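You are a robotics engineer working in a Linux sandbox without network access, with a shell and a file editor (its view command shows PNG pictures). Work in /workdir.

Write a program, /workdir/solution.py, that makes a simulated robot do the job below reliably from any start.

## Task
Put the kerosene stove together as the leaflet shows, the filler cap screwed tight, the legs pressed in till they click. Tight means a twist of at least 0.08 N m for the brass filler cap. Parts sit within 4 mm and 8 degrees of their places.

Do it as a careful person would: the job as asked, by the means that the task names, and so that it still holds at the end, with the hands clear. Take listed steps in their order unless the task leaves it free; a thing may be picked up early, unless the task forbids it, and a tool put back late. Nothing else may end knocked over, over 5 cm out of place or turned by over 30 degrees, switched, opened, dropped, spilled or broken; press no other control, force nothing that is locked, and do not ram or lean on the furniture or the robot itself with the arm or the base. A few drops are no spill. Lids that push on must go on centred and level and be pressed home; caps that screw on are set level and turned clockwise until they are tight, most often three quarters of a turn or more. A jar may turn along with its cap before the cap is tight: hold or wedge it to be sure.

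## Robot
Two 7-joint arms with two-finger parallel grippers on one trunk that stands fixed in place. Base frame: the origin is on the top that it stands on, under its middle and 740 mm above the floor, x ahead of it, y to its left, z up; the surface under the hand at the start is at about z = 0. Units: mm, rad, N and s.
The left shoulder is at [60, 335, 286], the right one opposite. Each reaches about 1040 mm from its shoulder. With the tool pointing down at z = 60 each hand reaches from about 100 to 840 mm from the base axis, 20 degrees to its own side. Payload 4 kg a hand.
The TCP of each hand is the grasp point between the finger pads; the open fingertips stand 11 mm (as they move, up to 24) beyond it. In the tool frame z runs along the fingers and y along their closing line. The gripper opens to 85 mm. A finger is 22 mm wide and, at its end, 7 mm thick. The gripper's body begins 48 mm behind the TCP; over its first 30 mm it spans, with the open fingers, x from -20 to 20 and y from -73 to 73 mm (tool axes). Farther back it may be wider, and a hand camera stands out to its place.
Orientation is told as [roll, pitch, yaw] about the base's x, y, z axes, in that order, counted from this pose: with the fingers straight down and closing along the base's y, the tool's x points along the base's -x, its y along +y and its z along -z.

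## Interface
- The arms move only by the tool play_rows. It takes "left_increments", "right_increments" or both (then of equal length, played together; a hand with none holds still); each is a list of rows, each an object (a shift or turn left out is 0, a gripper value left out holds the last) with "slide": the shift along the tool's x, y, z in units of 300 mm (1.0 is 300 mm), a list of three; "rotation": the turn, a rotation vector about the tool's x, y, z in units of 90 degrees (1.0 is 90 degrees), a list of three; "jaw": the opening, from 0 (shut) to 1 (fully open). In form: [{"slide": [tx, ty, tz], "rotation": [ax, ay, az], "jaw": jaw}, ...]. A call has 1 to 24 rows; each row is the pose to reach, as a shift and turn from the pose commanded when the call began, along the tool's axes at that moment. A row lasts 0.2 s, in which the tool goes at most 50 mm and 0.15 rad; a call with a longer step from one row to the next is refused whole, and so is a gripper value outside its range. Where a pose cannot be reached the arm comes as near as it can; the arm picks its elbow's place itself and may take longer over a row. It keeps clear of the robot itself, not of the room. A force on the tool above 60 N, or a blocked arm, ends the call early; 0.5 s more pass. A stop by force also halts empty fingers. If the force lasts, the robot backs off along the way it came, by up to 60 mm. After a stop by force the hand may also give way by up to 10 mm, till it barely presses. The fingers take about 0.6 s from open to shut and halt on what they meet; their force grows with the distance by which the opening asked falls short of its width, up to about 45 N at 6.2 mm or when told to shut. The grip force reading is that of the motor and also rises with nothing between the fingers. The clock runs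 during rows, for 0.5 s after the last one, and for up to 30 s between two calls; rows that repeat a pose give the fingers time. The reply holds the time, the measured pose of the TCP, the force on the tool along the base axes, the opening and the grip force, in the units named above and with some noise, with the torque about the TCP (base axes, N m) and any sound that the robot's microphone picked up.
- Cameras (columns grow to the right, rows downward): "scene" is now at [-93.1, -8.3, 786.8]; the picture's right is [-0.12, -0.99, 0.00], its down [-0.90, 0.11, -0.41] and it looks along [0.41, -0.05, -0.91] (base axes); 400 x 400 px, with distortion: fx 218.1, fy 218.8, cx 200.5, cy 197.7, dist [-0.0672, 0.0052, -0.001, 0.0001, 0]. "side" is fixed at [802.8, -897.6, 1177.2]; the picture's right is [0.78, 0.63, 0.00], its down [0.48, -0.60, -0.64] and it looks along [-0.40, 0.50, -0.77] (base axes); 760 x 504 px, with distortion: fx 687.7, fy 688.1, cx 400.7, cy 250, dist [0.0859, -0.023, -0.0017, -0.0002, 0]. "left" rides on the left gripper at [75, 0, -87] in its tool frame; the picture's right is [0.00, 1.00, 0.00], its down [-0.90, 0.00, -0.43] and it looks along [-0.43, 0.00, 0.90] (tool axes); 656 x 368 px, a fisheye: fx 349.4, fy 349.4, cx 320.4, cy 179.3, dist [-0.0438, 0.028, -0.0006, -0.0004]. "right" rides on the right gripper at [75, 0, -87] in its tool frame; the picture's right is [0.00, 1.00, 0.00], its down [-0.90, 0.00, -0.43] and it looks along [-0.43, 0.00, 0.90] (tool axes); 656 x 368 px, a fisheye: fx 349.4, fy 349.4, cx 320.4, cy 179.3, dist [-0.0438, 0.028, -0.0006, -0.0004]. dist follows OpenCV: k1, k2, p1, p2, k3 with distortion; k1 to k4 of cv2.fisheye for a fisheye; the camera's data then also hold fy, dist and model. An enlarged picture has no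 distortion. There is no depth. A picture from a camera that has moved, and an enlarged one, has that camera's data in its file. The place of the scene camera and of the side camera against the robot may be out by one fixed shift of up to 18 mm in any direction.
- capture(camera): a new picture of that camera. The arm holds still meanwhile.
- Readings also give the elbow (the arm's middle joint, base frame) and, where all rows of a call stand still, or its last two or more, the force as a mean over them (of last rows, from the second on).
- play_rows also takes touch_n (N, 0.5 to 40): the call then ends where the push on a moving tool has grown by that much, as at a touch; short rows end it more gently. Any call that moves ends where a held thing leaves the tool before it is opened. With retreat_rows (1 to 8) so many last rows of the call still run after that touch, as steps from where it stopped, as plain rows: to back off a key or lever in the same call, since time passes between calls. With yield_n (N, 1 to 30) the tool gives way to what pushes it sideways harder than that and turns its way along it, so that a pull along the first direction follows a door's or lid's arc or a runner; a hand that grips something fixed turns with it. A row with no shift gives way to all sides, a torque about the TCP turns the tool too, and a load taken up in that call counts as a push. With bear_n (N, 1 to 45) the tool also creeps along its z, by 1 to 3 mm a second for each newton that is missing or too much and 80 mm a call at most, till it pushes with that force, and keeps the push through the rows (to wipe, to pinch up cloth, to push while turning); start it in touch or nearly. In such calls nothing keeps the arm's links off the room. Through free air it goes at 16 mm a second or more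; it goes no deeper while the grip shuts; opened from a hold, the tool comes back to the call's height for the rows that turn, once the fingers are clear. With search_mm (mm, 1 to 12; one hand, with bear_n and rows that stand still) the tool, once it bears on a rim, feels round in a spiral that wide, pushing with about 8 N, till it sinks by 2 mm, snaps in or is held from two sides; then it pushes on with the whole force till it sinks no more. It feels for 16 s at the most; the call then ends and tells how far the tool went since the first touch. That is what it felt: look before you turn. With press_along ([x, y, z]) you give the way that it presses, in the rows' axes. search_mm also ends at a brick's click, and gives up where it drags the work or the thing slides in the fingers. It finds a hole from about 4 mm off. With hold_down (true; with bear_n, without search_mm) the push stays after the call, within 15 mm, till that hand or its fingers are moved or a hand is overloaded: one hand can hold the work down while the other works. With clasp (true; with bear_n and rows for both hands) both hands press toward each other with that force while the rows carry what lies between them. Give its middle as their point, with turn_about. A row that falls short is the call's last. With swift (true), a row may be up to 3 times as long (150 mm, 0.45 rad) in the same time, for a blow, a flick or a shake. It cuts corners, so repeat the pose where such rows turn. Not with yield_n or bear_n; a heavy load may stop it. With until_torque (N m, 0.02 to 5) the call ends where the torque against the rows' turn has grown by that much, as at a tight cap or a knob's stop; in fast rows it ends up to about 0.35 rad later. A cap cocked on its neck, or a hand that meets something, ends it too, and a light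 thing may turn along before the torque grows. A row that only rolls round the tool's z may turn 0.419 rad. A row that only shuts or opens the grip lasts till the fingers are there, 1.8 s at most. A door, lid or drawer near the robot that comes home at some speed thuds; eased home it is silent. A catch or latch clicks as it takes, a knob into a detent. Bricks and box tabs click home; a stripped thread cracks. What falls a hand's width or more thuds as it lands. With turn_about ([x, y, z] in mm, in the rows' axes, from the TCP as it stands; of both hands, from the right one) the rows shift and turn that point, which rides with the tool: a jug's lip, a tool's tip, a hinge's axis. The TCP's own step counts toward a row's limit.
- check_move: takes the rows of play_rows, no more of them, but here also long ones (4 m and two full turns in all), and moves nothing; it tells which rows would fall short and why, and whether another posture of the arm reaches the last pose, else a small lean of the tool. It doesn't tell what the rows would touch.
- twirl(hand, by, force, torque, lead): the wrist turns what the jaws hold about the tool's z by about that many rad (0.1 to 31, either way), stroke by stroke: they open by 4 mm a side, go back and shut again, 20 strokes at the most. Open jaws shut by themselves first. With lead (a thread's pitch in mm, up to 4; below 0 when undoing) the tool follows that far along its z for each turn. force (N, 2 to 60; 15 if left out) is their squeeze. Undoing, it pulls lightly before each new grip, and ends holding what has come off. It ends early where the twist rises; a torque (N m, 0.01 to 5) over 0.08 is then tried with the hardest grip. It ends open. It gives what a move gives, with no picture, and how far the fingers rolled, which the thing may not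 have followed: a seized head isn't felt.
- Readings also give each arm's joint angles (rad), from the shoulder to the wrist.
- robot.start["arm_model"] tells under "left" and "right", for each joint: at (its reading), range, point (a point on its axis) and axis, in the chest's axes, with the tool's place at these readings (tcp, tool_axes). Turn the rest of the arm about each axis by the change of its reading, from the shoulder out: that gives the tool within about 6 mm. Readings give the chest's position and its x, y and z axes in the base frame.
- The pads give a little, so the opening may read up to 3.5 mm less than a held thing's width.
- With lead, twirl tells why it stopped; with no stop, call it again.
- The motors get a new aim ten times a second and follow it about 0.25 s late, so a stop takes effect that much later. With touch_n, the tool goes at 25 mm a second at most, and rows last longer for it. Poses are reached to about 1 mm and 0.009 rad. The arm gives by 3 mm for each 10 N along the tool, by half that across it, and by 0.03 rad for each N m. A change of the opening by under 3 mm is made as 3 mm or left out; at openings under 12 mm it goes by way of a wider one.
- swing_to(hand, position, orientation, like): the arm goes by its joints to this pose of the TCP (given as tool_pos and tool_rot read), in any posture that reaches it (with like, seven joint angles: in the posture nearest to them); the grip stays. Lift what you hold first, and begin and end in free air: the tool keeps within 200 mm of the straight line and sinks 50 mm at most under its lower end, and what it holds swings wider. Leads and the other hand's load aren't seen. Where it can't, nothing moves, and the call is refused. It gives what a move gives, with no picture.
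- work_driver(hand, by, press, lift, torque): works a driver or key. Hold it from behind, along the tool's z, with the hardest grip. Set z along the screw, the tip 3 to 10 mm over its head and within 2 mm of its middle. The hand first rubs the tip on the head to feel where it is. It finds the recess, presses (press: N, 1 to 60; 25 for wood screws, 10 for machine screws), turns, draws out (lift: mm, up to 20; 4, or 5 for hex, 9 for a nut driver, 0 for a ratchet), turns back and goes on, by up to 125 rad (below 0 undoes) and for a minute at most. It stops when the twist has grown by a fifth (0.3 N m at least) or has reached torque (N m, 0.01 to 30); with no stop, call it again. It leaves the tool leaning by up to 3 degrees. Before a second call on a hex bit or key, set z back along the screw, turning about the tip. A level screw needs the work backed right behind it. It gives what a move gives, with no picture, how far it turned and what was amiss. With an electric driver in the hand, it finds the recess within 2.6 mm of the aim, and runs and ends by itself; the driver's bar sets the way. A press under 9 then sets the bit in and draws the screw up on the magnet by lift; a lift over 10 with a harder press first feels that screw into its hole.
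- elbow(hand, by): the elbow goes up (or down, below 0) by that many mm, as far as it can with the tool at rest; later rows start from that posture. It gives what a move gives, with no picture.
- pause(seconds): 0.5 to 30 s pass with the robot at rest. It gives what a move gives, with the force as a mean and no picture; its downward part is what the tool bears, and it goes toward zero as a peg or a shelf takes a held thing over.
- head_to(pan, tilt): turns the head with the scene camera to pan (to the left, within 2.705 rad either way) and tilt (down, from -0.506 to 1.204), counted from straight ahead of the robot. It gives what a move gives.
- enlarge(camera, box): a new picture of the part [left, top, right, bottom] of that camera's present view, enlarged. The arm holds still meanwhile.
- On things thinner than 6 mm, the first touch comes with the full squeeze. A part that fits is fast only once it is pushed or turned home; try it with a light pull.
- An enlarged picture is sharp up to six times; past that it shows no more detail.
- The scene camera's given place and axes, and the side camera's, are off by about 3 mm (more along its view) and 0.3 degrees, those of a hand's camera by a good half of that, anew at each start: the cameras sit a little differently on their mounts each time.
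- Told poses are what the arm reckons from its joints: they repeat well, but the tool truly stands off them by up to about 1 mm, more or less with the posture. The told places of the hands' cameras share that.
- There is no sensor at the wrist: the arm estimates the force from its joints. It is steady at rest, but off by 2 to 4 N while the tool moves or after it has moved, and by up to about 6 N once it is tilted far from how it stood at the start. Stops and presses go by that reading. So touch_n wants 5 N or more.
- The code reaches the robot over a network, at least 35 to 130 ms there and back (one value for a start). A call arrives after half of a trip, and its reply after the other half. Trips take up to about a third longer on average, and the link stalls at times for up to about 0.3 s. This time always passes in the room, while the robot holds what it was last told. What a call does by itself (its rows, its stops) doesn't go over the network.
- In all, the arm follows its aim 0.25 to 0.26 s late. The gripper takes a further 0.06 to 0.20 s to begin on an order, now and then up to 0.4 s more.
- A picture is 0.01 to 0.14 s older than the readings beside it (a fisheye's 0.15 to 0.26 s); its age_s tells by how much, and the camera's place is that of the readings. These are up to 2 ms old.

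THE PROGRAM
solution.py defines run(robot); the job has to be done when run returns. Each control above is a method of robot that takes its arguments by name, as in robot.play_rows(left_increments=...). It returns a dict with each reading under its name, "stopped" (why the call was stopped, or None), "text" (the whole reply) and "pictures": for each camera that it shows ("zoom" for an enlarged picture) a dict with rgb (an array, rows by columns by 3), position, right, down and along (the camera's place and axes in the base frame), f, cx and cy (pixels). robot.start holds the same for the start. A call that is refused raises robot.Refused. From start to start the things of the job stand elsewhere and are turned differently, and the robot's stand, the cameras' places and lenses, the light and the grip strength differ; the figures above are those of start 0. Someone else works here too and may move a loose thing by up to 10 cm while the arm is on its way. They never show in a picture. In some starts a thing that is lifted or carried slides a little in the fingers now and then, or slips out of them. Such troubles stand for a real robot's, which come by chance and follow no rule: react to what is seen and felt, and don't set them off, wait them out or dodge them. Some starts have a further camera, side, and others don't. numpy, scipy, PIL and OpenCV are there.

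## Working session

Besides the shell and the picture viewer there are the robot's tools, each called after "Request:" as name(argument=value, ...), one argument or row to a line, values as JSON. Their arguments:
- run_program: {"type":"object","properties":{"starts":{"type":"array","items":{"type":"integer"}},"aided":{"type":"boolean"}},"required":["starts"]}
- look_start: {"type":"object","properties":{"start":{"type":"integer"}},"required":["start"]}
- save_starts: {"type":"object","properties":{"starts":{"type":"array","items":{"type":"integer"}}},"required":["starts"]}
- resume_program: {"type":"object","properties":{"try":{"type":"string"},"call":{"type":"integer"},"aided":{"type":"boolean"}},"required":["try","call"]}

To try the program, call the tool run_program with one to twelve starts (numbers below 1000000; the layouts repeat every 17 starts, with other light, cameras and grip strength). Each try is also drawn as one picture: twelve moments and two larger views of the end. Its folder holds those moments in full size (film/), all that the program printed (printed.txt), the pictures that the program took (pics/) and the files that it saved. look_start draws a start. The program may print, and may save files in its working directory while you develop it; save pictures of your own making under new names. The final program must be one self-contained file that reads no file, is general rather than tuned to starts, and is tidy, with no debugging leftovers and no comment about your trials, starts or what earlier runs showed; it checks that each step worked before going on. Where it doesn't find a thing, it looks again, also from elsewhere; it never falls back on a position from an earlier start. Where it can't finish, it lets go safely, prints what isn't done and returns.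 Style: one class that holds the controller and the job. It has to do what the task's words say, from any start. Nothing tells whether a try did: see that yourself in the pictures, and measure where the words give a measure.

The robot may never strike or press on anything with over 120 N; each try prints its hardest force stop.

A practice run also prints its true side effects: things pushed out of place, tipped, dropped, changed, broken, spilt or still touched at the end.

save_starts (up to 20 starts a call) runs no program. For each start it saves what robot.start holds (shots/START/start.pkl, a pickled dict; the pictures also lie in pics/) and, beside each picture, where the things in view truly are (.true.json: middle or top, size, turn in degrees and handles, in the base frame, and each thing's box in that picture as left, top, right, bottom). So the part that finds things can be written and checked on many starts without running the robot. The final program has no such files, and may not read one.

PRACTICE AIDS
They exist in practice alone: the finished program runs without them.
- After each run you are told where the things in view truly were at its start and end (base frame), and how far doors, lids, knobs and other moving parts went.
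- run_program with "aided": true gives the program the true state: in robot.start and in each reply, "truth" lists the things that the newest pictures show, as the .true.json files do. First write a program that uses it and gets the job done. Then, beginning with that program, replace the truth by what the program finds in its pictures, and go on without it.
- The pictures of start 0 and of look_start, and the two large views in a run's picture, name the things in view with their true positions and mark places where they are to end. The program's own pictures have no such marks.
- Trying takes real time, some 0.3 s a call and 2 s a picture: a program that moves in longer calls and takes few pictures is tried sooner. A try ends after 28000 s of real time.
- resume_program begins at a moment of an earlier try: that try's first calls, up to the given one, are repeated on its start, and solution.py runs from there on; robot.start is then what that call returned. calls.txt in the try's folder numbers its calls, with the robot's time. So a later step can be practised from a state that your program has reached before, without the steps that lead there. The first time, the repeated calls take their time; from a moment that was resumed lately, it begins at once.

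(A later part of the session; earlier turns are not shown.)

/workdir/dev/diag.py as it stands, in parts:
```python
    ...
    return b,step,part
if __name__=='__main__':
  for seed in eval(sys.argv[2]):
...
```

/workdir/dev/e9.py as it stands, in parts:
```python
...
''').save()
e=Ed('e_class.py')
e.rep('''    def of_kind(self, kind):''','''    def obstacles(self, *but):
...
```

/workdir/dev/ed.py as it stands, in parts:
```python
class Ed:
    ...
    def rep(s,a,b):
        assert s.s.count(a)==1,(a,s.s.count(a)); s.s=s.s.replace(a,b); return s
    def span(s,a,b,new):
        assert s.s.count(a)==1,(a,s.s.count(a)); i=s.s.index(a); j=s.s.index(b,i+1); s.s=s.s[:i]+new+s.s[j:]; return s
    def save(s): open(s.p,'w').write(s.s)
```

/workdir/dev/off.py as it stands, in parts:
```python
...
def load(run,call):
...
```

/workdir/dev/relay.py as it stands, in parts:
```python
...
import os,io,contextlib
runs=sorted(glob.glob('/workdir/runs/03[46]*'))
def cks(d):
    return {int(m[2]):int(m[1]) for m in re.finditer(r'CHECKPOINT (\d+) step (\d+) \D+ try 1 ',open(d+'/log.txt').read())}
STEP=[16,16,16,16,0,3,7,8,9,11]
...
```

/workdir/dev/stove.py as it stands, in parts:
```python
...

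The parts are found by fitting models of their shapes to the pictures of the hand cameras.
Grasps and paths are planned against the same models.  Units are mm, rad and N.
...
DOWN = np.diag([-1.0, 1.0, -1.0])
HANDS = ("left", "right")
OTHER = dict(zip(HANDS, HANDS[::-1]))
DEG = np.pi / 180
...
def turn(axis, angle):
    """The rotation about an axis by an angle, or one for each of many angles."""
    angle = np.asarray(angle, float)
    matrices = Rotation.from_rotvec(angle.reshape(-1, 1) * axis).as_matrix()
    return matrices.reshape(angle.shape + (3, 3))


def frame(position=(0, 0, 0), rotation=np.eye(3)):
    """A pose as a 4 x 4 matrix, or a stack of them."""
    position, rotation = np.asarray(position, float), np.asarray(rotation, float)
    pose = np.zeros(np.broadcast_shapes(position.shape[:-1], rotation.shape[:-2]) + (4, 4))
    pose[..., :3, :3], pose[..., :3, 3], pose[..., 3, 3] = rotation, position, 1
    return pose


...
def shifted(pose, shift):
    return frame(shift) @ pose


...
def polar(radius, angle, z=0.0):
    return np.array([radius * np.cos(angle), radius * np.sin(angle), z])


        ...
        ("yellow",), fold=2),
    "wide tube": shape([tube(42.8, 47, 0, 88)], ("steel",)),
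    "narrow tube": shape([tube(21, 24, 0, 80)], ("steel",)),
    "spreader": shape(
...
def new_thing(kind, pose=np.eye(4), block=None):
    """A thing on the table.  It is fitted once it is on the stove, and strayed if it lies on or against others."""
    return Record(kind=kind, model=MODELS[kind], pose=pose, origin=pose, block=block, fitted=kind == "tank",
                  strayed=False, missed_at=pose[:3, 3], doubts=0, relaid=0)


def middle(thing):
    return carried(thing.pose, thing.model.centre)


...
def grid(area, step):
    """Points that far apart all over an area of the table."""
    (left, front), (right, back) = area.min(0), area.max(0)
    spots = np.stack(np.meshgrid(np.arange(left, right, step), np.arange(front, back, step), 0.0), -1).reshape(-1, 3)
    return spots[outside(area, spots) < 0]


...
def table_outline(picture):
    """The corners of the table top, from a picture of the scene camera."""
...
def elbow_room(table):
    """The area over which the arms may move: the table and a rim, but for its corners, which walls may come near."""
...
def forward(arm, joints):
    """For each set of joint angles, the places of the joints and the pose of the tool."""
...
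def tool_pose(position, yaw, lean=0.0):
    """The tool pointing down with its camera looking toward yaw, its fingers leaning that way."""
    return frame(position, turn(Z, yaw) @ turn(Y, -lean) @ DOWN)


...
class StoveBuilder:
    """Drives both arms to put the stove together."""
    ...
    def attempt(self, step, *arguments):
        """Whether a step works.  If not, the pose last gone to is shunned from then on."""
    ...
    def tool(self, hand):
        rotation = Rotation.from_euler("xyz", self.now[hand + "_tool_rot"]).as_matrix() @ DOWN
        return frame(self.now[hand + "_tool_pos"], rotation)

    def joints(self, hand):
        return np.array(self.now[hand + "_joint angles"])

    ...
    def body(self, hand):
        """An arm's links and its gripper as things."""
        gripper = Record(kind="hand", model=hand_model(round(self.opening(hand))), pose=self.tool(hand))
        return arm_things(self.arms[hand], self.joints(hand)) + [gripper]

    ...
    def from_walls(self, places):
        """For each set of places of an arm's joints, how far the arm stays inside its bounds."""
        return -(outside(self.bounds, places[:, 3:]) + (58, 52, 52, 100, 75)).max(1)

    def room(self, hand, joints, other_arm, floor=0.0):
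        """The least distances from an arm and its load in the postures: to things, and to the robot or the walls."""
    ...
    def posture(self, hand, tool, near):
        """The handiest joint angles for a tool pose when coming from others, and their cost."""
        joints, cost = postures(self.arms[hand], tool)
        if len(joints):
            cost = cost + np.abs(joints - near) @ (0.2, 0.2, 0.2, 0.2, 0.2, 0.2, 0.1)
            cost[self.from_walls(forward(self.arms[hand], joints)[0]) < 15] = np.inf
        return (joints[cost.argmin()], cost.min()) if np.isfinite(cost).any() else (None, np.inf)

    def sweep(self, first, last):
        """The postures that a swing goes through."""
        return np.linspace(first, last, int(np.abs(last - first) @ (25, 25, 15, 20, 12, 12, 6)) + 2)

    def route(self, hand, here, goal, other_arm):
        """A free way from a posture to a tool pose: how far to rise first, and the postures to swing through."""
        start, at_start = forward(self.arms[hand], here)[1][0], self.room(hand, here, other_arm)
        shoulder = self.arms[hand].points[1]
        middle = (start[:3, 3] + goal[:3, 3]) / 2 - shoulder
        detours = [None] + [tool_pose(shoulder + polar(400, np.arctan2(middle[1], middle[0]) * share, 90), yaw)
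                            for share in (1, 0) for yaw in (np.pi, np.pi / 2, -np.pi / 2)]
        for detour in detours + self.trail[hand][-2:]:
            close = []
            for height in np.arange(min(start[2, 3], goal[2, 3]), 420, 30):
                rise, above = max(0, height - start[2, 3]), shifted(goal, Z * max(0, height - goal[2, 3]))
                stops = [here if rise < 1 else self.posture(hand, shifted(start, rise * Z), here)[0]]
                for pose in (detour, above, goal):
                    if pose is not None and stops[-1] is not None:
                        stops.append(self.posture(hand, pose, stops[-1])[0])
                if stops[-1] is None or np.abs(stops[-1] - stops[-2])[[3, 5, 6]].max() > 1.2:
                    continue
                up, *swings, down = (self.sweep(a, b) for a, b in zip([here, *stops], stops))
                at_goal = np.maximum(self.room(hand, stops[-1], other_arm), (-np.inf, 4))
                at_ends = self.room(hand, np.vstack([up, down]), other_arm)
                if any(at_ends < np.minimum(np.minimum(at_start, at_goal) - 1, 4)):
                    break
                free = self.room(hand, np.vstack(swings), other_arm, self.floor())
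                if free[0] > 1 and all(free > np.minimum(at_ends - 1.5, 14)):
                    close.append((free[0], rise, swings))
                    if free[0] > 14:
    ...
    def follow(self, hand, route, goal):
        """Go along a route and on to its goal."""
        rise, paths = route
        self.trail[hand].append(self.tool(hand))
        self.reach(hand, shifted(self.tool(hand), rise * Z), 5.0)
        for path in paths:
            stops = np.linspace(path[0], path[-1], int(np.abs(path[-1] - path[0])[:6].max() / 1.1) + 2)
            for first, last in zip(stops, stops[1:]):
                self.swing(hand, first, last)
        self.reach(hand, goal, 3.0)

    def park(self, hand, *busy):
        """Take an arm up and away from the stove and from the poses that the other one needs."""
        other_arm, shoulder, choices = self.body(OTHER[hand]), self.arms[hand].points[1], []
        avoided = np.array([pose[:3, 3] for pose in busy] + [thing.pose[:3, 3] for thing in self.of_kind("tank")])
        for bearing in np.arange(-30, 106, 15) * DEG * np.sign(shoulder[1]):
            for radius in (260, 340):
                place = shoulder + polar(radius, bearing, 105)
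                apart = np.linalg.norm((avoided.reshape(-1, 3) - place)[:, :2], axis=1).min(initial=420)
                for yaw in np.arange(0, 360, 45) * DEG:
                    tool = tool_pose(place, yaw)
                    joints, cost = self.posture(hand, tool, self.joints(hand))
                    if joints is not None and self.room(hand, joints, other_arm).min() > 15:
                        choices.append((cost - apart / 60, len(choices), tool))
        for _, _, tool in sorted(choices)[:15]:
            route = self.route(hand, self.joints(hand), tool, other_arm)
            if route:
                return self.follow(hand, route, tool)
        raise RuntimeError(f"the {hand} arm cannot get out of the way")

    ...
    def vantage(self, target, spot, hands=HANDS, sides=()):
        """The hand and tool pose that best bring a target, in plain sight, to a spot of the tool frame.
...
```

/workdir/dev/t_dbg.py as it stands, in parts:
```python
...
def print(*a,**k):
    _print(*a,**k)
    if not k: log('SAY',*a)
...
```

```bash
cd /workdir/runs/060_start143; awk '$1>=150 && $1<=260 {printf "%s %s %s;", $1,$2,substr($4,1,5)}' calls.txt; echo; python3 - <<'EOF'
import json,glob
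for f in sorted(glob.glob('pics/*.json'))[29:62]:
    p=json.load(open(f)); print(f[5:-5],p['position'],[round(x,2) for x in p['along']])
EOF
cd /workdir; cat > solution.py <<'EOF'
import pickle
def run(robot):
    s=robot.start
    pickle.dump({k:v for k,v in s.items()},open('now.pkl','wb'))
    for h in ('left','right'): print(h,s[h+'_tool_pos'],s[h+'_tool_rot'],s[h+'_joint angles'],s[h+'_gripper_width'])
    print(s['stopped'],'arm_model' in s)
EOF
```

```text
150 383.5 play_;151 386.2 swing;152 387.3 pause;153 387.4 captu;154 419.4 swing;155 420.5 pause;156 420.6 captu;157 452.4 swing;158 453.5 pause;159 453.5 captu;160 486.4 swing;161 487.5 pause;162 487.6 captu;163 490.7 play_;164 493.3 swing;165 495.9 swing;166 498.5 swing;167 501.8 swing;168 502.9 pause;169 503.0 captu;170 507.3 swing;171 508.3 pause;172 508.4 captu;173 513.0 swing;174 516.6 swing;175 517.6 pause;176 517.7 captu;177 520.8 swing;178 523.8 swing;179 524.8 pause;180 524.9 captu;181 530.1 swing;182 531.1 pause;183 531.2 captu;184 534.1 swing;185 535.2 pause;186 535.3 captu;187 538.3 swing;188 539.4 pause;189 539.5 captu;190 549.5 swing;191 550.6 pause;192 550.7 enlar;193 554.6 swing;194 557.5 swing;195 558.5 pause;196 558.6 captu;197 562.6 swing;198 565.0 swing;199 566.1 pause;200 566.2 enlar;201 575.4 swing;202 579.5 swing;203 582.5 swing;204 585.5 swing;205 588.6 swing;206 591.7 swing;207 592.8 pause;208 592.9 captu;209 630.4 swing;210 631.5 pause;211 631.6 captu;212 666.3 swing;213 667.4 pause;214 667.5 enlar;215 670.5 swing;216 671.5 pause;217 671.6 enlar;218 675.7 swing;219 679.5 swing;220 680.5 pause;221 680.6 enlar;222 683.2 swing;223 684.3 pause;224 684.4 enlar;225 715.5 play_;226 718.2 swing;227 719.2 pause;228 719.3 enlar;229 720.7 play_;230 721.8 pause;231 721.9 enlar;232 722.8 play_;233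 724.6 play_;234 725.8 play_;235 728.2 play_;236 729.5 play_;237 731.2 swing;238 732.5 play_;239 733.5 pause;240 733.6 enlar;241 735.5 play_;242 736.9 play_;243 737.7 play_;244 738.4 play_;245 739.2 play_;246 742.0 play_;247 743.8 play_;248 745.0 play_;249 746.2 play_;250 747.2 pause;251 747.3 enlar;252 748.7 play_;253 755.8 swing;254 756.8 pause;255 756.9 enlar;256 758.2 play_;257 759.3 pause;258 759.4 enlar;259 761.4 play_;260 762.8 play_;
134_zoom [124.8, 207.1, 200.3] [-0.16, -0.63, -0.76]
137_zoom [117.2, 186.3, 115.6] [-0.16, -0.63, -0.76]
146_left [72.4, 74.1, 476.6] [0.1, 0.0, -1.0]
150_zoom [97.9, 14.6, 267.9] [0.08, -0.05, -1.0]
162_zoom [265.3, 121.7, 112.7] [-0.82, -0.47, -0.33]
165_zoom [215.9, 93.7, 53.3] [-0.82, -0.47, -0.33]
176_zoom [106.8, 182.4, 94.7] [0.91, -0.24, -0.33]
186_left [223.6, 121.0, 476.6] [0.08, 0.05, -1.0]
190_left [172.3, 174.8, 476.3] [0.1, -0.0, -1.0]
194_left [122.2, 174.0, 476.6] [0.1, 0.01, -1.0]
198_left [276.1, 267.5, 476.5] [0.04, 0.09, -1.0]
205_left [22.2, 174.2, 476.7] [0.1, -0.0, -1.0]
208_right [78.8, -532.7, 476.5] [0.0, 0.1, -1.0]
213_left [636.8, 424.7, 477.1] [-0.09, -0.0, -1.0]
217_right [685.2, -579.8, 476.2] [-0.08, 0.05, -1.0]
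220_right [171.9, -458.7, 446.2] [-0.37, 0.22, -0.9]
223_left [486.1, 527.8, 476.9] [-0.08, -0.05, -1.0]
226_left [172.2, 456.8, 446.2] [-0.37, -0.21, -0.9]
230_zoom [165.3, -667.4, 267.1] [0.1, -0.0, -1.0]
234_left [535.9, 20.6, 477.2] [-0.08, 0.05, -1.0]
238_zoom [488.0, -661.3, 276.2] [0.05, 0.08, -1.0]
247_right [-64.0, -122.1, 476.8] [-0.08, -0.05, -1.0]
251_left [480.0, -221.5, 239.3] [-0.0, -0.91, -0.42]
255_zoom [374.9, 235.1, 308.4] [-0.61, -0.36, -0.7]
258_zoom [229.3, 318.1, 308.7] [0.0, -0.71, -0.7]
262_zoom [145.1, 3.1, 308.3] [0.36, 0.62, -0.7]
265_zoom [314.7, 3.6, 308.6] [-0.36, 0.61, -0.7]
270_zoom [166.2, 34.1, 197.1] [0.33, 0.58, -0.75]
273_zoom [177.7, 54.4, 113.7] [0.33, 0.58, -0.75]
282_zoom [126.8, -88.4, 180.4] [0.56, 0.33, -0.76]
293_zoom [117.3, -95.4, 175.9] [0.56, 0.33, -0.76]
298_zoom [279.8, -44.2, 255.3] [-0.43, 0.0, -0.9]
301_zoom [279.4, -45.6, 193.1] [-0.43, 0.0, -0.9]
```

Request:
resume_program(
  try="060_start143",
  call=153,
)

```text
start 143: the program ran to its end; ended at 387 s after 0 calls; force stops 0; side effects: none; picture: runs/061_start143/film.png
truly, at the start (base frame, mm): stiff wick middle [352.0, 198.0, 33.0], turned -92.0 degrees; stiff wick middle [392.0, 197.0, 33.0], turned -92.0 degrees; stiff wick middle [351.0, 158.0, 33.0], turned -92.0 degrees; stiff wick middle [391.0, 157.0, 33.0], turned -92.0 degrees; stiff wick middle [349.0, 118.0, 33.0], turned -92.0 degrees; stiff wick middle [389.0, 117.0, 33.0], turned -92.0 degrees; narrow flame tube middle [524.0, 45.0, 40.0], turned 115.0 degrees; brass flame spreader middle [212.0, 415.0, 13.0], turned 4.0 degrees; wide flame tube middle [524.0, 216.0, 44.0], turned 144.0 degrees; stove top ring middle [377.0, -278.0, 8.0], turned -90.0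 degrees; iron pot rest middle [130.0, -139.0, 15.0], turned 108.0 degrees; iron pot rest middle [306.0, -504.0, 15.0], turned 9.0 degrees; iron pot rest middle [225.0, -414.0, 15.0], turned 156.0 degrees; brass filler cap middle [93.0, 85.0, 9.0], turned -23.0 degrees; stove leg middle [161.0, -229.0, 74.0], turned -57.0 degrees; stove leg middle [186.0, -266.0, 74.0], turned -57.0 degrees
truly, at the end (base frame, mm): stiff wick middle [352.0, 198.0, 33.0], turned -92.0 degrees; stiff wick middle [392.0, 197.0, 33.0], turned -92.0 degrees; stiff wick middle [351.0, 158.0, 33.0], turned -92.0 degrees; stiff wick middle [391.0, 157.0, 33.0], turned -92.0 degrees; stiff wick middle [349.0, 118.0, 33.0], turned -92.0 degrees; stiff wick middle [389.0, 117.0, 33.0], turned -92.0 degrees; narrow flame tube middle [524.0, 45.0, 40.0], turned 115.0 degrees; brass flame spreader middle [212.0, 415.0, 13.0], turned 4.0 degrees; wide flame tube middle [524.0, 216.0, 44.0], turned 144.0 degrees; stove top ring middle [377.0, -278.0, 8.0], turned -90.0 degrees; iron pot rest middle [130.0, -139.0, 15.0], turned 108.0 degrees; iron pot rest middle [306.0, -504.0, 15.0], turned 9.0 degrees; iron pot rest middle [225.0, -414.0, 15.0], turned 156.0 degrees; brass filler cap middle [232.0, 150.0, 9.0], turned 114.0 degrees; stove leg middle [161.0, -229.0, 74.0], turned -57.0 degrees; stove leg middle [186.0, -266.0, 74.0], turned -57.0 degrees
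left [259.2, 141.8, 369.8] [-0.002, 0.349, 0.522] [0.169, 0.031, -0.271, 1.686, -0.278, 1.627, 2.192] 44.5
right [220.3, 153.6, 113.3] [-0.003, -0.787, -0.256] [1.648, 0.874, -0.026, 1.489, 0.798, 1.246, 0.763] 43.5
None True
```

Request:
resume_program(
  try="060_start143",
  call=260,
)

```text
start 143: the program ran to its end; ended at 763 s after 0 calls; force stops 0; side effects: ker filler is still touched; picture: runs/062_start143/film.png
truly, at the start (base frame, mm): stiff wick middle [352.0, 198.0, 33.0], turned -92.0 degrees; stiff wick middle [392.0, 197.0, 33.0], turned -92.0 degrees; stiff wick middle [351.0, 158.0, 33.0], turned -92.0 degrees; stiff wick middle [391.0, 157.0, 33.0], turned -92.0 degrees; stiff wick middle [349.0, 118.0, 33.0], turned -92.0 degrees; stiff wick middle [389.0, 117.0, 33.0], turned -92.0 degrees; narrow flame tube middle [524.0, 45.0, 40.0], turned 115.0 degrees; brass flame spreader middle [212.0, 415.0, 13.0], turned 4.0 degrees; wide flame tube middle [524.0, 216.0, 44.0], turned 144.0 degrees; stove top ring middle [377.0, -278.0, 8.0], turned -90.0 degrees; iron pot rest middle [130.0, -139.0, 15.0], turned 108.0 degrees; iron pot rest middle [306.0, -504.0, 15.0], turned 9.0 degrees; iron pot rest middle [225.0, -414.0, 15.0], turned 156.0 degrees; brass filler cap middle [93.0, 85.0, 9.0], turned -23.0 degrees; stove leg middle [161.0, -229.0, 74.0], turned -57.0 degrees; stove leg middle [186.0, -266.0, 74.0], turned -57.0 degrees
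truly, at the end (base frame, mm): stiff wick middle [352.0, 198.0, 33.0], turned -92.0 degrees; stiff wick middle [392.0, 197.0, 33.0], turned -92.0 degrees; stiff wick middle [351.0, 158.0, 33.0], turned -92.0 degrees; stiff wick middle [391.0, 157.0, 33.0], turned -92.0 degrees; stiff wick middle [349.0, 118.0, 33.0], turned -92.0 degrees; stiff wick middle [389.0, 117.0, 33.0], turned -92.0 degrees; narrow flame tube middle [524.0, 45.0, 40.0], turned 115.0 degrees; brass flame spreader middle [212.0, 415.0, 13.0], turned 4.0 degrees; wide flame tube middle [524.0, 216.0, 44.0], turned 144.0 degrees; stove top ring middle [377.0, -278.0, 8.0], turned -90.0 degrees; iron pot rest middle [130.0, -139.0, 15.0], turned 108.0 degrees; iron pot rest middle [306.0, -504.0, 15.0], turned 9.0 degrees; iron pot rest middle [225.0, -414.0, 15.0], turned 156.0 degrees; brass filler cap middle [205.0, -43.0, 65.0], turned 86.0 degrees; stove leg middle [161.0, -229.0, 74.0], turned -57.0 degrees; stove leg middle [186.0, -266.0, 74.0], turned -57.0 degrees
left [205.5, -44.2, 86.0] [-0.005, 0.002, -3.14] [1.203, 0.536, 0.003, 1.965, 0.003, 0.644, -1.204] 26.9
right [-98.3, -141.9, 370.3] [0.002, 0.351, -2.623] [2.487, -0.058, -0.141, 1.772, 0.29, 1.613, -2.124] 43.5
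None True
```

```bash
cd /workdir; cp dev/final_058.py solution.py; ls runs/035_start41 | head -8
```

```text
calls.txt
film
film.png
pics
printed.txt
solution.py
```

```bash
cd /workdir/dev; head -20 ../runs/060_start143/printed.txt; cat > s143.py <<'EOF'
from off import *
def world(run):
    now=pickle.load(open('/workdir/runs/%s_start143/now.pkl'%run,'rb'))
    class R: start=now; Refused=KeyError
    if 'scene' not in now['pictures']: print(now['pictures'].keys())
    b=StoveBuilder(R())
    import json
    p=json.load(open('/workdir/runs/060_start143/pics/000_scene.json')); p={k:(np.array(v) if isinstance(v,list) else v) for k,v in p.items()}; p['rgb']=cv2.imread('/workdir/runs/060_start143/pics/000_scene.png')[...,::-1].copy()
    b.table=table_outline(p); b.bounds=elbow_room(b.table)
    def put(kind,x,y,yaw=0): 
        t=new_thing(kind,frame((x,y,0),turn(Z,yaw*DEG))); b.things.append(t); return t
    b.tank=put('tank',292,-43); b.tank.fitted=True
    for a in (('narrow tube',524,45),('spreader',212,415),('wide tube',524,216),('ring',377,-278),('rest',130,-139),('rest',306,-504),('rest',225,-414),('cap',232,150),('leg',161,-229),('leg',186,-266),('leg',211,-303),('wick',352,198),('wick',389,117)): put(*a)
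    t=put('leaflet',0,0,-90); t.pose=shifted(t.pose,(np.array((580,-300,0))-middle(t))*(1,1,0))
    return b
if __name__=='__main__':
    b=world('062'); print(b.table, b.arms['right'].limits)
    h='right'; here=b.joints(h); other=b.pillars['left']
    print('room here',b.room(h,here,other),'walls',b.from_walls(forward(b.arms[h],here)[0]))
    print('posture of own pose',b.posture(h,b.tool(h),here))
    b.follow=lambda *a: print('FOLLOW',a[1][0],[p[-1] for p in a[1][1]])
    b.body=lambda hand: b.pillars[hand]
    try: b.park(h)
    except RuntimeError as e: print(e)
    for goal in ([0.5,0.3,0,1.7,0,1.2,-1.5],[0.0,0.1,0,1.7,0,1.3,-2]):
        for q in b.sweep(here,np.array(goal))[::5]: print(q,b.room(h,q,other),b.from_walls(forward(b.arms[h],q)[0]))
EOF
python3 s143.py
```

```text
the cap is not where it was
the left hand has no free way
the right hand has no free way
the right arm cannot get out of the way
the left arm cannot get out of the way
the right arm cannot get out of the way
the left arm cannot get out of the way
the right arm cannot get out of the way
the left arm cannot get out of the way
a place cannot be looked at
the right arm cannot get out of the way
the left arm cannot get out of the way
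the right arm cannot get out of the way
the left arm cannot get out of the way
the right arm cannot get out of the way
the left arm cannot get out of the way
the right arm cannot get out of the way
a place cannot be looked at
the right arm cannot get out of the way
the left arm cannot get out of the way
dict_keys([])Traceback (most recent call last):
  File "/workdir/dev/s143.py", line 17, in <module>
    b=world('062'); print(b.table, b.arms['right'].limits)
  File "/workdir/dev/s143.py", line 6, in world
    b=StoveBuilder(R())
  File "/workdir/dev/stove.py", line 1106, in __init__
    self.lenses = {hand: self.now["pictures"][hand] for hand in HANDS}
                         ~~~~~~~~~~~~~~~~~~~~^^^^^^
KeyError: 'left'
```

```bash
cd /workdir/dev; python3 - <<'EOF'
s=open('s143.py').read()
s=s.replace("""    if 'scene' not in now['pictures']: print(now['pictures'].keys())
    b=StoveBuilder(R())
    import json
    p=json.load(open('/workdir/runs/060_start143/pics/000_scene.json')); p={k:(np.array(v) if isinstance(v,list) else v) for k,v in p.items()}; p['rgb']=cv2.imread('/workdir/runs/060_start143/pics/000_scene.png')[...,::-1].copy()
    b.table=table_outline(p); b.bounds=elbow_room(b.table)
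""","""    import json
    for c in ('scene','left','right'):
        p=json.load(open('/workdir/runs/060_start143/pics/000_%s.json'%c)); p={k:(np.array(v) if isinstance(v,list) else v) for k,v in p.items()}; p['rgb']=cv2.imread('/workdir/runs/060_start143/pics/000_%s.png'%c)[...,::-1].copy(); now['pictures'][c]=p
    b=StoveBuilder(R()); b.mounts=load('036_start59',593).mounts
""")
open('s143.py','w').write(s)
EOF
python3 s143.py
```

```text
[[-119.73 -668.35]
 [ 741.42 -674.91]
 [ 750.95  575.57]
 [-110.2   582.13]] [[-3.05  3.05]
 [-2.2   2.2 ]
 [-3.05  3.05]
 [ 0.03  2.53]
 [-3.05  3.05]
 [-2.04  2.04]
 [-3.05  3.05]]
room here [60. 60.] walls [73.73]
posture of own pose (array([ 2.64, -0.06,  0.  ,  1.77,  0.3 ,  1.62, -2.14]), np.float64(0.18182129790906748))
the right arm cannot get out of the way
[ 2.49 -0.06 -0.14  1.77  0.29  1.61 -2.12] [60. 60.] [73.73]
[ 2.35 -0.03 -0.13  1.77  0.27  1.59 -2.08] [60.   40.28] [88.84]
[ 2.22 -0.01 -0.12  1.76  0.25  1.56 -2.04] [60.    3.15] [110.5]
[ 2.09  0.01 -0.11  1.76  0.23  1.53 -2.  ] [ 60.   -25.11] [136.3]
[ 1.96  0.04 -0.1   1.75  0.21  1.5  -1.96] [ 60.   -35.02] [166.12]
[ 1.82  0.06 -0.09  1.75  0.19  1.48 -1.92] [ 60.   -21.12] [200.25]
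[ 1.69  0.09 -0.08  1.74  0.17  1.45 -1.87] [60.  11.8] [238.24]
[ 1.56  0.11 -0.08  1.74  0.15  1.42 -1.83] [60.   49.97] [279.49]
[ 1.43  0.13 -0.07  1.73  0.14  1.39 -1.79] [60. 60.] [321.93]
[ 1.29  0.16 -0.06  1.73  0.12  1.37 -1.75] [60. 60.] [334.13]
[ 1.16  0.18 -0.05  1.72  0.1   1.34 -1.71] [60. 60.] [347.06]
[ 1.03  0.2  -0.04  1.72  0.08  1.31 -1.67] [60. 60.] [360.2]
[ 0.9   0.23 -0.03  1.71  0.06  1.28 -1.62] [60. 60.] [373.]
[ 0.76  0.25 -0.02  1.71  0.04  1.26 -1.58] [60. 60.] [384.9]
[ 0.63  0.28 -0.01  1.7   0.02  1.23 -1.54] [60. 60.] [395.35]
[ 0.5  0.3  0.   1.7  0.   1.2 -1.5] [60. 60.] [403.81]
[ 2.49 -0.06 -0.14  1.77  0.29  1.61 -2.12] [60. 60.] [73.73]
[ 2.33 -0.05 -0.13  1.77  0.27  1.59 -2.12] [60.   30.26] [97.13]
[ 2.17 -0.04 -0.12  1.76  0.25  1.57 -2.11] [60.   -2.45] [127.96]
[ 2.01 -0.03 -0.11  1.76  0.23  1.55 -2.1 ] [60.   -3.73] [162.83]
[ 1.85 -0.02 -0.1   1.75  0.22  1.53 -2.09] [60.   -8.73] [201.74]
[ 1.69 -0.01 -0.1   1.75  0.2   1.51 -2.08] [60.   27.77] [244.35]
[ 1.53  0.   -0.09  1.74  0.18  1.49 -2.08] [60. 60.] [285.35]
[ 1.37  0.01 -0.08  1.74  0.16  1.47 -2.07] [60. 60.] [287.93]
[ 1.21  0.02 -0.07  1.74  0.14  1.45 -2.06] [60. 60.] [291.29]
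[ 1.05  0.03 -0.06  1.73  0.12  1.43 -2.05] [60. 60.] [295.16]
[ 0.89  0.04 -0.05  1.73  0.1   1.41 -2.04] [60. 60.] [299.27]
[ 0.73  0.05 -0.04  1.72  0.09  1.39 -2.04] [60. 60.] [303.3]
[ 0.57  0.06 -0.03  1.72  0.07  1.37 -2.03] [60. 60.] [306.95]
[ 0.41  0.07 -0.02  1.71  0.05  1.35 -2.02] [60. 60.] [309.89]
[ 0.26  0.08 -0.01  1.71  0.03  1.33 -2.01] [60. 60.] [311.84]
[ 0.1   0.09 -0.01  1.7   0.01  1.31 -2.  ] [60. 60.] [312.54]
```

```bash
cd /workdir/dev; cat > s143b.py <<'EOF'
from s143 import *
b=world('061')
b.follow=lambda *a: print('FOLLOW',a[0],a[1][0],[p[-1] for p in a[1][1]],a[2][:3,3])
for h in HANDS:
    other=b.body(OTHER[h]); here=b.joints(h)
    print(h,'room here',b.room(h,here,other),'elbow',forward(b.arms[h],here)[0][0][[1,3,5,7]])
    _r=b.route
    def route(hand,here,goal,other_arm):
        r=_r(hand,here,goal,other_arm); print('  route to',goal[:3,3],b.posture(hand,goal,here)[0],r is not None); return r
    b.route=route
    try: b.park(h,b.tool(OTHER[h]),frame((232,150,20)))
    except RuntimeError as e: print(e)
    b.route=_r
EOF
python3 s143b.py
```

```text
left room here [60.    6.36] elbow [[ 60.98 334.98 285.8 ]
 [ 72.22 333.3  706.42]
 [350.71 194.62 661.12]
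 [259.07 141.11 370.38]]
the left arm cannot get out of the way
right room here [60.   19.74] elbow [[  65.46 -329.86  285.8 ]
 [  40.66   -8.29  556.01]
 [   9.07  210.41  332.38]
 [ 220.85  153.58  113.95]]
  route to [ 354.58 -505.68  390.8 ] [-0.54  0.07 -0.    1.52 -0.    1.55  0.54] False
  route to [ 300.54 -576.1   390.8 ] [-0.8   0.07  0.    1.52 -0.    1.55  0.8 ] False
  route to [ 354.58 -505.68  390.8 ] [-0.54  0.07  0.    1.52 -0.    1.55  1.33] False
  route to [ 285.29 -465.68  390.8 ] [-0.55 -0.12 -0.    1.7  -0.    1.56  0.55] False
  route to [ 354.58 -505.68  390.8 ] [-0.54  0.07 -0.    1.52  0.    1.55 -0.24] False
  route to [ 300.54 -576.1   390.8 ] [-0.8   0.07  0.    1.52 -0.    1.55  0.01] False
  route to [ 230.13 -630.13  390.8 ] [-1.06  0.07 -0.    1.51  0.    1.55  1.06] False
  route to [ 243.97 -519.53  390.8 ] [-0.8  -0.12 -0.    1.7  -0.    1.56  0.8 ] False
  route to [ 300.54 -576.1   390.8 ] [-0.8   0.07  0.    1.52 -0.    1.55  1.59] False
  route to [ 285.29 -465.68  390.8 ] [-0.55 -0.12  0.    1.7   0.    1.56  1.33] False
  route to [ 354.58 -505.68  390.8 ] [-0.54  0.07 -0.    1.52  0.    1.55  2.11] False
  route to [ 230.13 -630.13  390.8 ] [-1.06  0.07 -0.    1.52  0.    1.55  0.27] False
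  route to [ 148.13 -664.1   390.8 ] [-1.32  0.07  0.    1.51 -0.    1.55  0.53] False
  route to [ 285.29 -465.68  390.8 ] [-0.55 -0.12 -0.    1.7  -0.    1.56 -0.24] False
  route to [ 354.58 -505.68  390.8 ] [-0.54  0.07 -0.    1.52  0.    1.55 -1.03] False
the right arm cannot get out of the way
```

```bash
cd /workdir/dev; cat > e12.py <<'EOF'
from ed import Ed
e=Ed('e_class.py')
e.span('    def route(self, hand, here, goal, other_arm):','                up, *swings, down =','''    def detours(self, hand, here, halfway):
        """Rows of postures to go by: none, one out in the open, or back through those that the arm came by."""
        yield []
        shoulder = self.arms[hand].points[1]
        for bearing in (np.arctan2(*(halfway - shoulder)[1::-1]), 0):
            for yaw in (np.pi, np.pi / 2, -np.pi / 2):
                yield [self.posture(hand, tool_pose(shoulder + polar(400, bearing, 90), yaw), here)[0]]
        for count in range(1, min(len(self.trail[hand]), 6) + 1):
            yield self.trail[hand][::-1][:count]

    def route(self, hand, here, goal, other_arm):
        """A free way from a posture to a tool pose: how far to rise first, and the postures to swing through."""
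        start, at_start = forward(self.arms[hand], here)[1][0], self.room(hand, here, other_arm)
        for detour in self.detours(hand, here, (start + goal)[:3, 3] / 2):
            close = []
            for height in np.arange(min(start[2, 3], goal[2, 3]), 420, 30):
                rise, above = max(0, height - start[2, 3]), shifted(goal, Z * max(0, height - goal[2, 3]))
                stops = [here if rise < 1 else self.posture(hand, shifted(start, rise * Z), here)[0], *detour]
                for pose in (above, goal):
                    stops.append(None if stops[-1] is None else self.posture(hand, pose, stops[-1])[0])
                if any(stop is None for stop in stops) or np.abs(stops[-1] - stops[-2])[[3, 5, 6]].max() > 1.2:
                    continue
''')
e.rep('''        self.trail[hand].append(self.tool(hand))
''','')
e.rep('''        for path in paths:
            stops =''','''        for path in paths:
            self.trail[hand].append(path[0])
            stops =''')
e.rep('''        avoided = np.array([pose[:3, 3] for pose in busy]''','''        enough = np.minimum(self.room(hand, self.joints(hand), other_arm) - 1.5, 15)
        avoided = np.array([pose[:3, 3] for pose in busy]''')
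e.rep("self.room(hand, joints, other_arm).min() > 15:","all(self.room(hand, joints, other_arm) > enough):")
e.save()
EOF
python3 e12.py; cat src/*.py > stove.py; python3 s143b.py | grep -v "route to"; cat > walk.py <<'EOF'
"""offline: random tours of both arms over vantage poses; counts dead ends"""
import sys,importlib.util
spec=importlib.util.spec_from_file_location('stove',sys.argv[1]); stove=importlib.util.module_from_spec(spec); sys.modules['stove']=stove; spec.loader.exec_module(stove)
from off import *
import os,io,contextlib,copy
runs=sorted(glob.glob('/workdir/runs/03[46]*'))
def cks(d):
    return {int(m[2]):int(m[1]) for m in re.finditer(r'CHECKPOINT (\d+) step (\d+) \D+ try 0 ',open(d+'/log.txt').read())}
class R: Refused=KeyError
class Sim(StoveBuilder):
    def put(s,hand,q):
        T=forward(s.arms[hand],q)[1][0]; s.now=dict(s.now); s.now[hand+'_joint angles']=list(q); s.now[hand+'_tool_pos']=T[:3,3]
        s.now[hand+'_tool_rot']=Rotation.from_matrix(T[:3,:3]@DOWN).as_euler('xyz')
    def swing(s,hand,first,last): s.put(hand,last)
    def reach(s,hand,goal,*a):
        if np.abs(goal-s.tool(hand)).max()>3:
            q=s.posture(hand,goal,s.joints(hand))[0]
            if q is None: raise RuntimeError('short')
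            s.put(hand,q)
for seed in eval(sys.argv[2]):
    r=np.random.default_rng(seed); d=runs[seed%len(runs)]; k=[0,7,13,16][r.integers(4)]
    b=load(os.path.basename(d),cks(d)[k]); b.__class__=Sim; b.robot=R; b.shunned=[]; b.trail={h:[] for h in HANDS}
    spots=grid(b.table,50)+15*Z; w=1+6*(spots[:,0]<100); t0=time.time(); ev=[]
    for n in range(14):
        s=spots[r.choice(len(spots),p=w/w.sum())]; out=io.StringIO()
        with contextlib.redirect_stdout(out):
            if r.random()<0.6:
                hand,tool=b.vantage(s,(-90,0,345)); 
                if hand: b.attempt(b.travel,hand,tool)
            else: b.attempt(b.go_to_see,s,(0,0,150),HANDS,[polar(0.7,r.uniform(0,7),1)])
            c=copy.copy(b); c.trail={h:list(t) for h,t in b.trail.items()}; c.goals=[]; c.shunned=[]; bad=''
            for h in HANDS:
                if not (c.attempt(c.park,h) or (c.attempt(c.park,OTHER[h],c.tool(h)) and c.attempt(c.park,h))): bad+=h[0].upper()
        ev.append(bad or '.')
        if bad and len(sys.argv)>3: pickle.dump((b.now,b.trail),open('/tmp/w%d_%d.pkl'%(seed,n),'wb'))
    print(seed,os.path.basename(d),k,' '.join(ev),'%.0fs'%(time.time()-t0),flush=True)
EOF
cp stove.py /tmp/new.py; (OMP_NUM_THREADS=1 timeout 520 python3 walk.py final_058.py "range(12)" > /tmp/wo.txt 2>&1 & OMP_NUM_THREADS=1 timeout 520 python3 walk.py /tmp/new.py "range(12)" 1 > /tmp/wn.txt 2>&1; wait); cat /tmp/wo.txt /tmp/wn.txt
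```

```text
left room here [60.    6.36] elbow [[ 60.98 334.98 285.8 ]
 [ 72.22 333.3  706.42]
 [350.71 194.62 661.12]
 [259.07 141.11 370.38]]
FOLLOW left 0 [array([-0.8 ,  0.07,  0.  ,  1.52, -0.  ,  1.55,  2.37])] [300.49 575.47 390.8 ]
right room here [60.   19.74] elbow [[  65.46 -329.86  285.8 ]
 [  40.66   -8.29  556.01]
 [   9.07  210.41  332.38]
 [ 220.85  153.58  113.95]]
the right arm cannot get out of the way
Traceback (most recent call last):
  File "/workdir/dev/walk.py", line 22, in <module>
    b=load(os.path.basename(d),cks(d)[k]); b.__class__=Sim; b.robot=R; b.shunned=[]; b.trail={h:[] for h in HANDS}
                               ~~~~~~^^^
KeyError: 16
Traceback (most recent call last):
  File "/workdir/dev/walk.py", line 22, in <module>
    b=load(os.path.basename(d),cks(d)[k]); b.__class__=Sim; b.robot=R; b.shunned=[]; b.trail={h:[] for h in HANDS}
                               ~~~~~~^^^
KeyError: 16
```

```bash
cd /workdir; md5sum solution.py dev/final_058.py; ls dev | head -100; cat dev/walk.py; diff -r dev/src dev/src_058
```

```text
987b5a7a6c4985a958ea632bcf647e85  solution.py
987b5a7a6c4985a958ea632bcf647e85  dev/final_058.py
a1.py
ba.py
base.py
bench.pkl
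bench.py
bench_make.py
brief.sh
build.sh
chk.py
diag.py
diag2.py
dv.py
e1.py
e10.py
e11.py
e12.py
e2.py
e3.py
e4.py
e5.py
e6.py
e7.py
e8.py
e9.py
ed.py
ex.sh
final_035.py
final_038.py
final_047.py
final_054.py
final_058.py
k0.py
m1.py
m2.py
m3.py
m4.py
meas.py
mont.py
ms.py
off.py
pl.py
relay.py
s100.py
s100b.py
s100c.py
s113.py
s120.py
s120b.py
s129.py
s129b.py
s129c.py
s143.py
s143b.py
say.sh
src
src_016
src_024
src_025
src_028
src_031
src_034
src_036
src_038
src_047
src_051pre
src_054
src_058
state.sh
stove.py
t1.py
t2.py
t_a.py
t_b.py
t_dbg.py
t_drag.py
t_drag2.py
t_miss.py
t_next.py
t_push.py
t_state.py
t_survey.py
t_tip.py
unused.py
w.py
walk.py
x1.py
x10.py
x11.py
x12.py
x13.py
x14.py
x15.py
x16.py
x2.py
x3.py
x4.py
x5.py
x6.py
x7.py
"""offline: random tours of both arms over vantage poses; counts dead ends"""
import sys,importlib.util
spec=importlib.util.spec_from_file_location('stove',sys.argv[1]); stove=importlib.util.module_from_spec(spec); sys.modules['stove']=stove; spec.loader.exec_module(stove)
from off import *
import os,io,contextlib,copy
runs=sorted(glob.glob('/workdir/runs/03[46]*'))
def cks(d):
    return {int(m[2]):int(m[1]) for m in re.finditer(r'CHECKPOINT (\d+) step (\d+) \D+ try 0 ',open(d+'/log.txt').read())}
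class R: Refused=KeyError
class Sim(StoveBuilder):
    def put(s,hand,q):
        T=forward(s.arms[hand],q)[1][0]; s.now=dict(s.now); s.now[hand+'_joint angles']=list(q); s.now[hand+'_tool_pos']=T[:3,3]
        s.now[hand+'_tool_rot']=Rotation.from_matrix(T[:3,:3]@DOWN).as_euler('xyz')
    def swing(s,hand,first,last): s.put(hand,last)
    def reach(s,hand,goal,*a):
        if np.abs(goal-s.tool(hand)).max()>3:
            q=s.posture(hand,goal,s.joints(hand))[0]
            if q is None: raise RuntimeError('short')
            s.put(hand,q)
for seed in eval(sys.argv[2]):
    r=np.random.default_rng(seed); d=runs[seed%len(runs)]; k=[0,7,13,16][r.integers(4)]
    b=load(os.path.basename(d),cks(d)[k]); b.__class__=Sim; b.robot=R; b.shunned=[]; b.trail={h:[] for h in HANDS}
    spots=grid(b.table,50)+15*Z; w=1+6*(spots[:,0]<100); t0=time.time(); ev=[]
    for n in range(14):
        s=spots[r.choice(len(spots),p=w/w.sum())]; out=io.StringIO()
        with contextlib.redirect_stdout(out):
            if r.random()<0.6:
                hand,tool=b.vantage(s,(-90,0,345)); 
                if hand: b.attempt(b.travel,hand,tool)
            else: b.attempt(b.go_to_see,s,(0,0,150),HANDS,[polar(0.7,r.uniform(0,7),1)])
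            c=copy.copy(b); c.trail={h:list(t) for h,t in b.trail.items()}; c.goals=[]; c.shunned=[]; bad=''
            for h in HANDS:
                if not (c.attempt(c.park,h) or (c.attempt(c.park,OTHER[h],c.tool(h)) and c.attempt(c.park,h))): bad+=h[0].upper()
        ev.append(bad or '.')
        if bad and len(sys.argv)>3: pickle.dump((b.now,b.trail),open('/tmp/w%d_%d.pkl'%(seed,n),'wb'))
    print(seed,os.path.basename(d),k,' '.join(ev),'%.0fs'%(time.time()-t0),flush=True)
diff -r dev/src/e_class.py dev/src_058/e_class.py
167,176d166
<     def detours(self, hand, here, halfway):
<         """Rows of postures to go by: none, one out in the open, or back through those that the arm came by."""
<         yield []
<         shoulder = self.arms[hand].points[1]
<         for bearing in (np.arctan2(*(halfway - shoulder)[1::-1]), 0):
<             for yaw in (np.pi, np.pi / 2, -np.pi / 2):
<                 yield [self.posture(hand, tool_pose(shoulder + polar(400, bearing, 90), yaw), here)[0]]
<         for count in range(1, min(len(self.trail[hand]), 6) + 1):
<             yield self.trail[hand][::-1][:count]
< 
180c170,174
<         for detour in self.detours(hand, here, (start + goal)[:3, 3] / 2):
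---
>         shoulder = self.arms[hand].points[1]
>         middle = (start[:3, 3] + goal[:3, 3]) / 2 - shoulder
>         detours = [None] + [tool_pose(shoulder + polar(400, np.arctan2(middle[1], middle[0]) * share, 90), yaw)
>                             for share in (1, 0) for yaw in (np.pi, np.pi / 2, -np.pi / 2)]
>         for detour in detours + self.trail[hand][-2:]:
184,187c178,182
<                 stops = [here if rise < 1 else self.posture(hand, shifted(start, rise * Z), here)[0], *detour]
<                 for pose in (above, goal):
<                     stops.append(None if stops[-1] is None else self.posture(hand, pose, stops[-1])[0])
<                 if any(stop is None for stop in stops) or np.abs(stops[-1] - stops[-2])[[3, 5, 6]].max() > 1.2:
---
>                 stops = [here if rise < 1 else self.posture(hand, shifted(start, rise * Z), here)[0]]
>                 for pose in (detour, above, goal):
>                     if pose is not None and stops[-1] is not None:
>                         stops.append(self.posture(hand, pose, stops[-1])[0])
>                 if stops[-1] is None or np.abs(stops[-1] - stops[-2])[[3, 5, 6]].max() > 1.2:
234a230
>         self.trail[hand].append(self.tool(hand))
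237d232
<             self.trail[hand].append(path[0])
246d240
<         enough = np.minimum(self.room(hand, self.joints(hand), other_arm) - 1.5, 15)
255c249
<                     if joints is not None and all(self.room(hand, joints, other_arm) > enough):
---
>                     if joints is not None and self.room(hand, joints, other_arm).min() > 15:
```

```bash
cd /workdir/dev; sed -i 's/try 0 /try 1 /' walk.py; cat build.sh; cat src/*.py > /tmp/new.py; nproc; (OMP_NUM_THREADS=1 timeout 520 python3 walk.py final_058.py "range(12)" > /tmp/w_old.txt 2>&1 &) ; OMP_NUM_THREADS=1 timeout 520 python3 walk.py /tmp/new.py "range(12)" > /tmp/w_new.txt 2>&1; sleep 5; tail -n 20 /tmp/w_old.txt /tmp/w_new.txt
```

```text
#!/bin/bash
cd /workdir/dev; cat src/*.py > stove.py; cat stove.py "$@" > ../solution.py; python3 -m py_compile ../solution.py
2
==> /tmp/w_old.txt <==
0 034_start29 16 . . . . . . . . . . . . . . 18s
1 034_start31 7 . . . . . . . R . . . . . . 37s
2 034_start33 16 . . . . . . . . . . . . . . 11s
3 034_start34 16 . . . . . . . . . . . . . . 23s

==> /tmp/w_new.txt <==
0 034_start29 16 . . . . . . . . . . . . . . 18s
1 034_start31 7 . . . . . . . R . . . . . . 43s
2 034_start33 16 . . . . . . . . . . . . . . 11s
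3 034_start34 16 . . . . . . . . . . . . . . 21s
4 034_start35 13 . . . . . . . . . . . . . . 21s
5 034_start36 13 . . . . . . . . . . . . . . 13s
6 034_start37 7 . . . . . . . . . . . . . . 12s
7 034_start38 16 . . . . . . . . . . . . . . 12s
8 036_start42 13 . . . . . . . . . . . . . . 12s
9 036_start45 7 . . . . . . . . . . . . . . 16s
10 036_start57 16 . . . . . . . . . . . . . . 12s
11 036_start59 0 . . . . . . . . . . . . . . 17s
```

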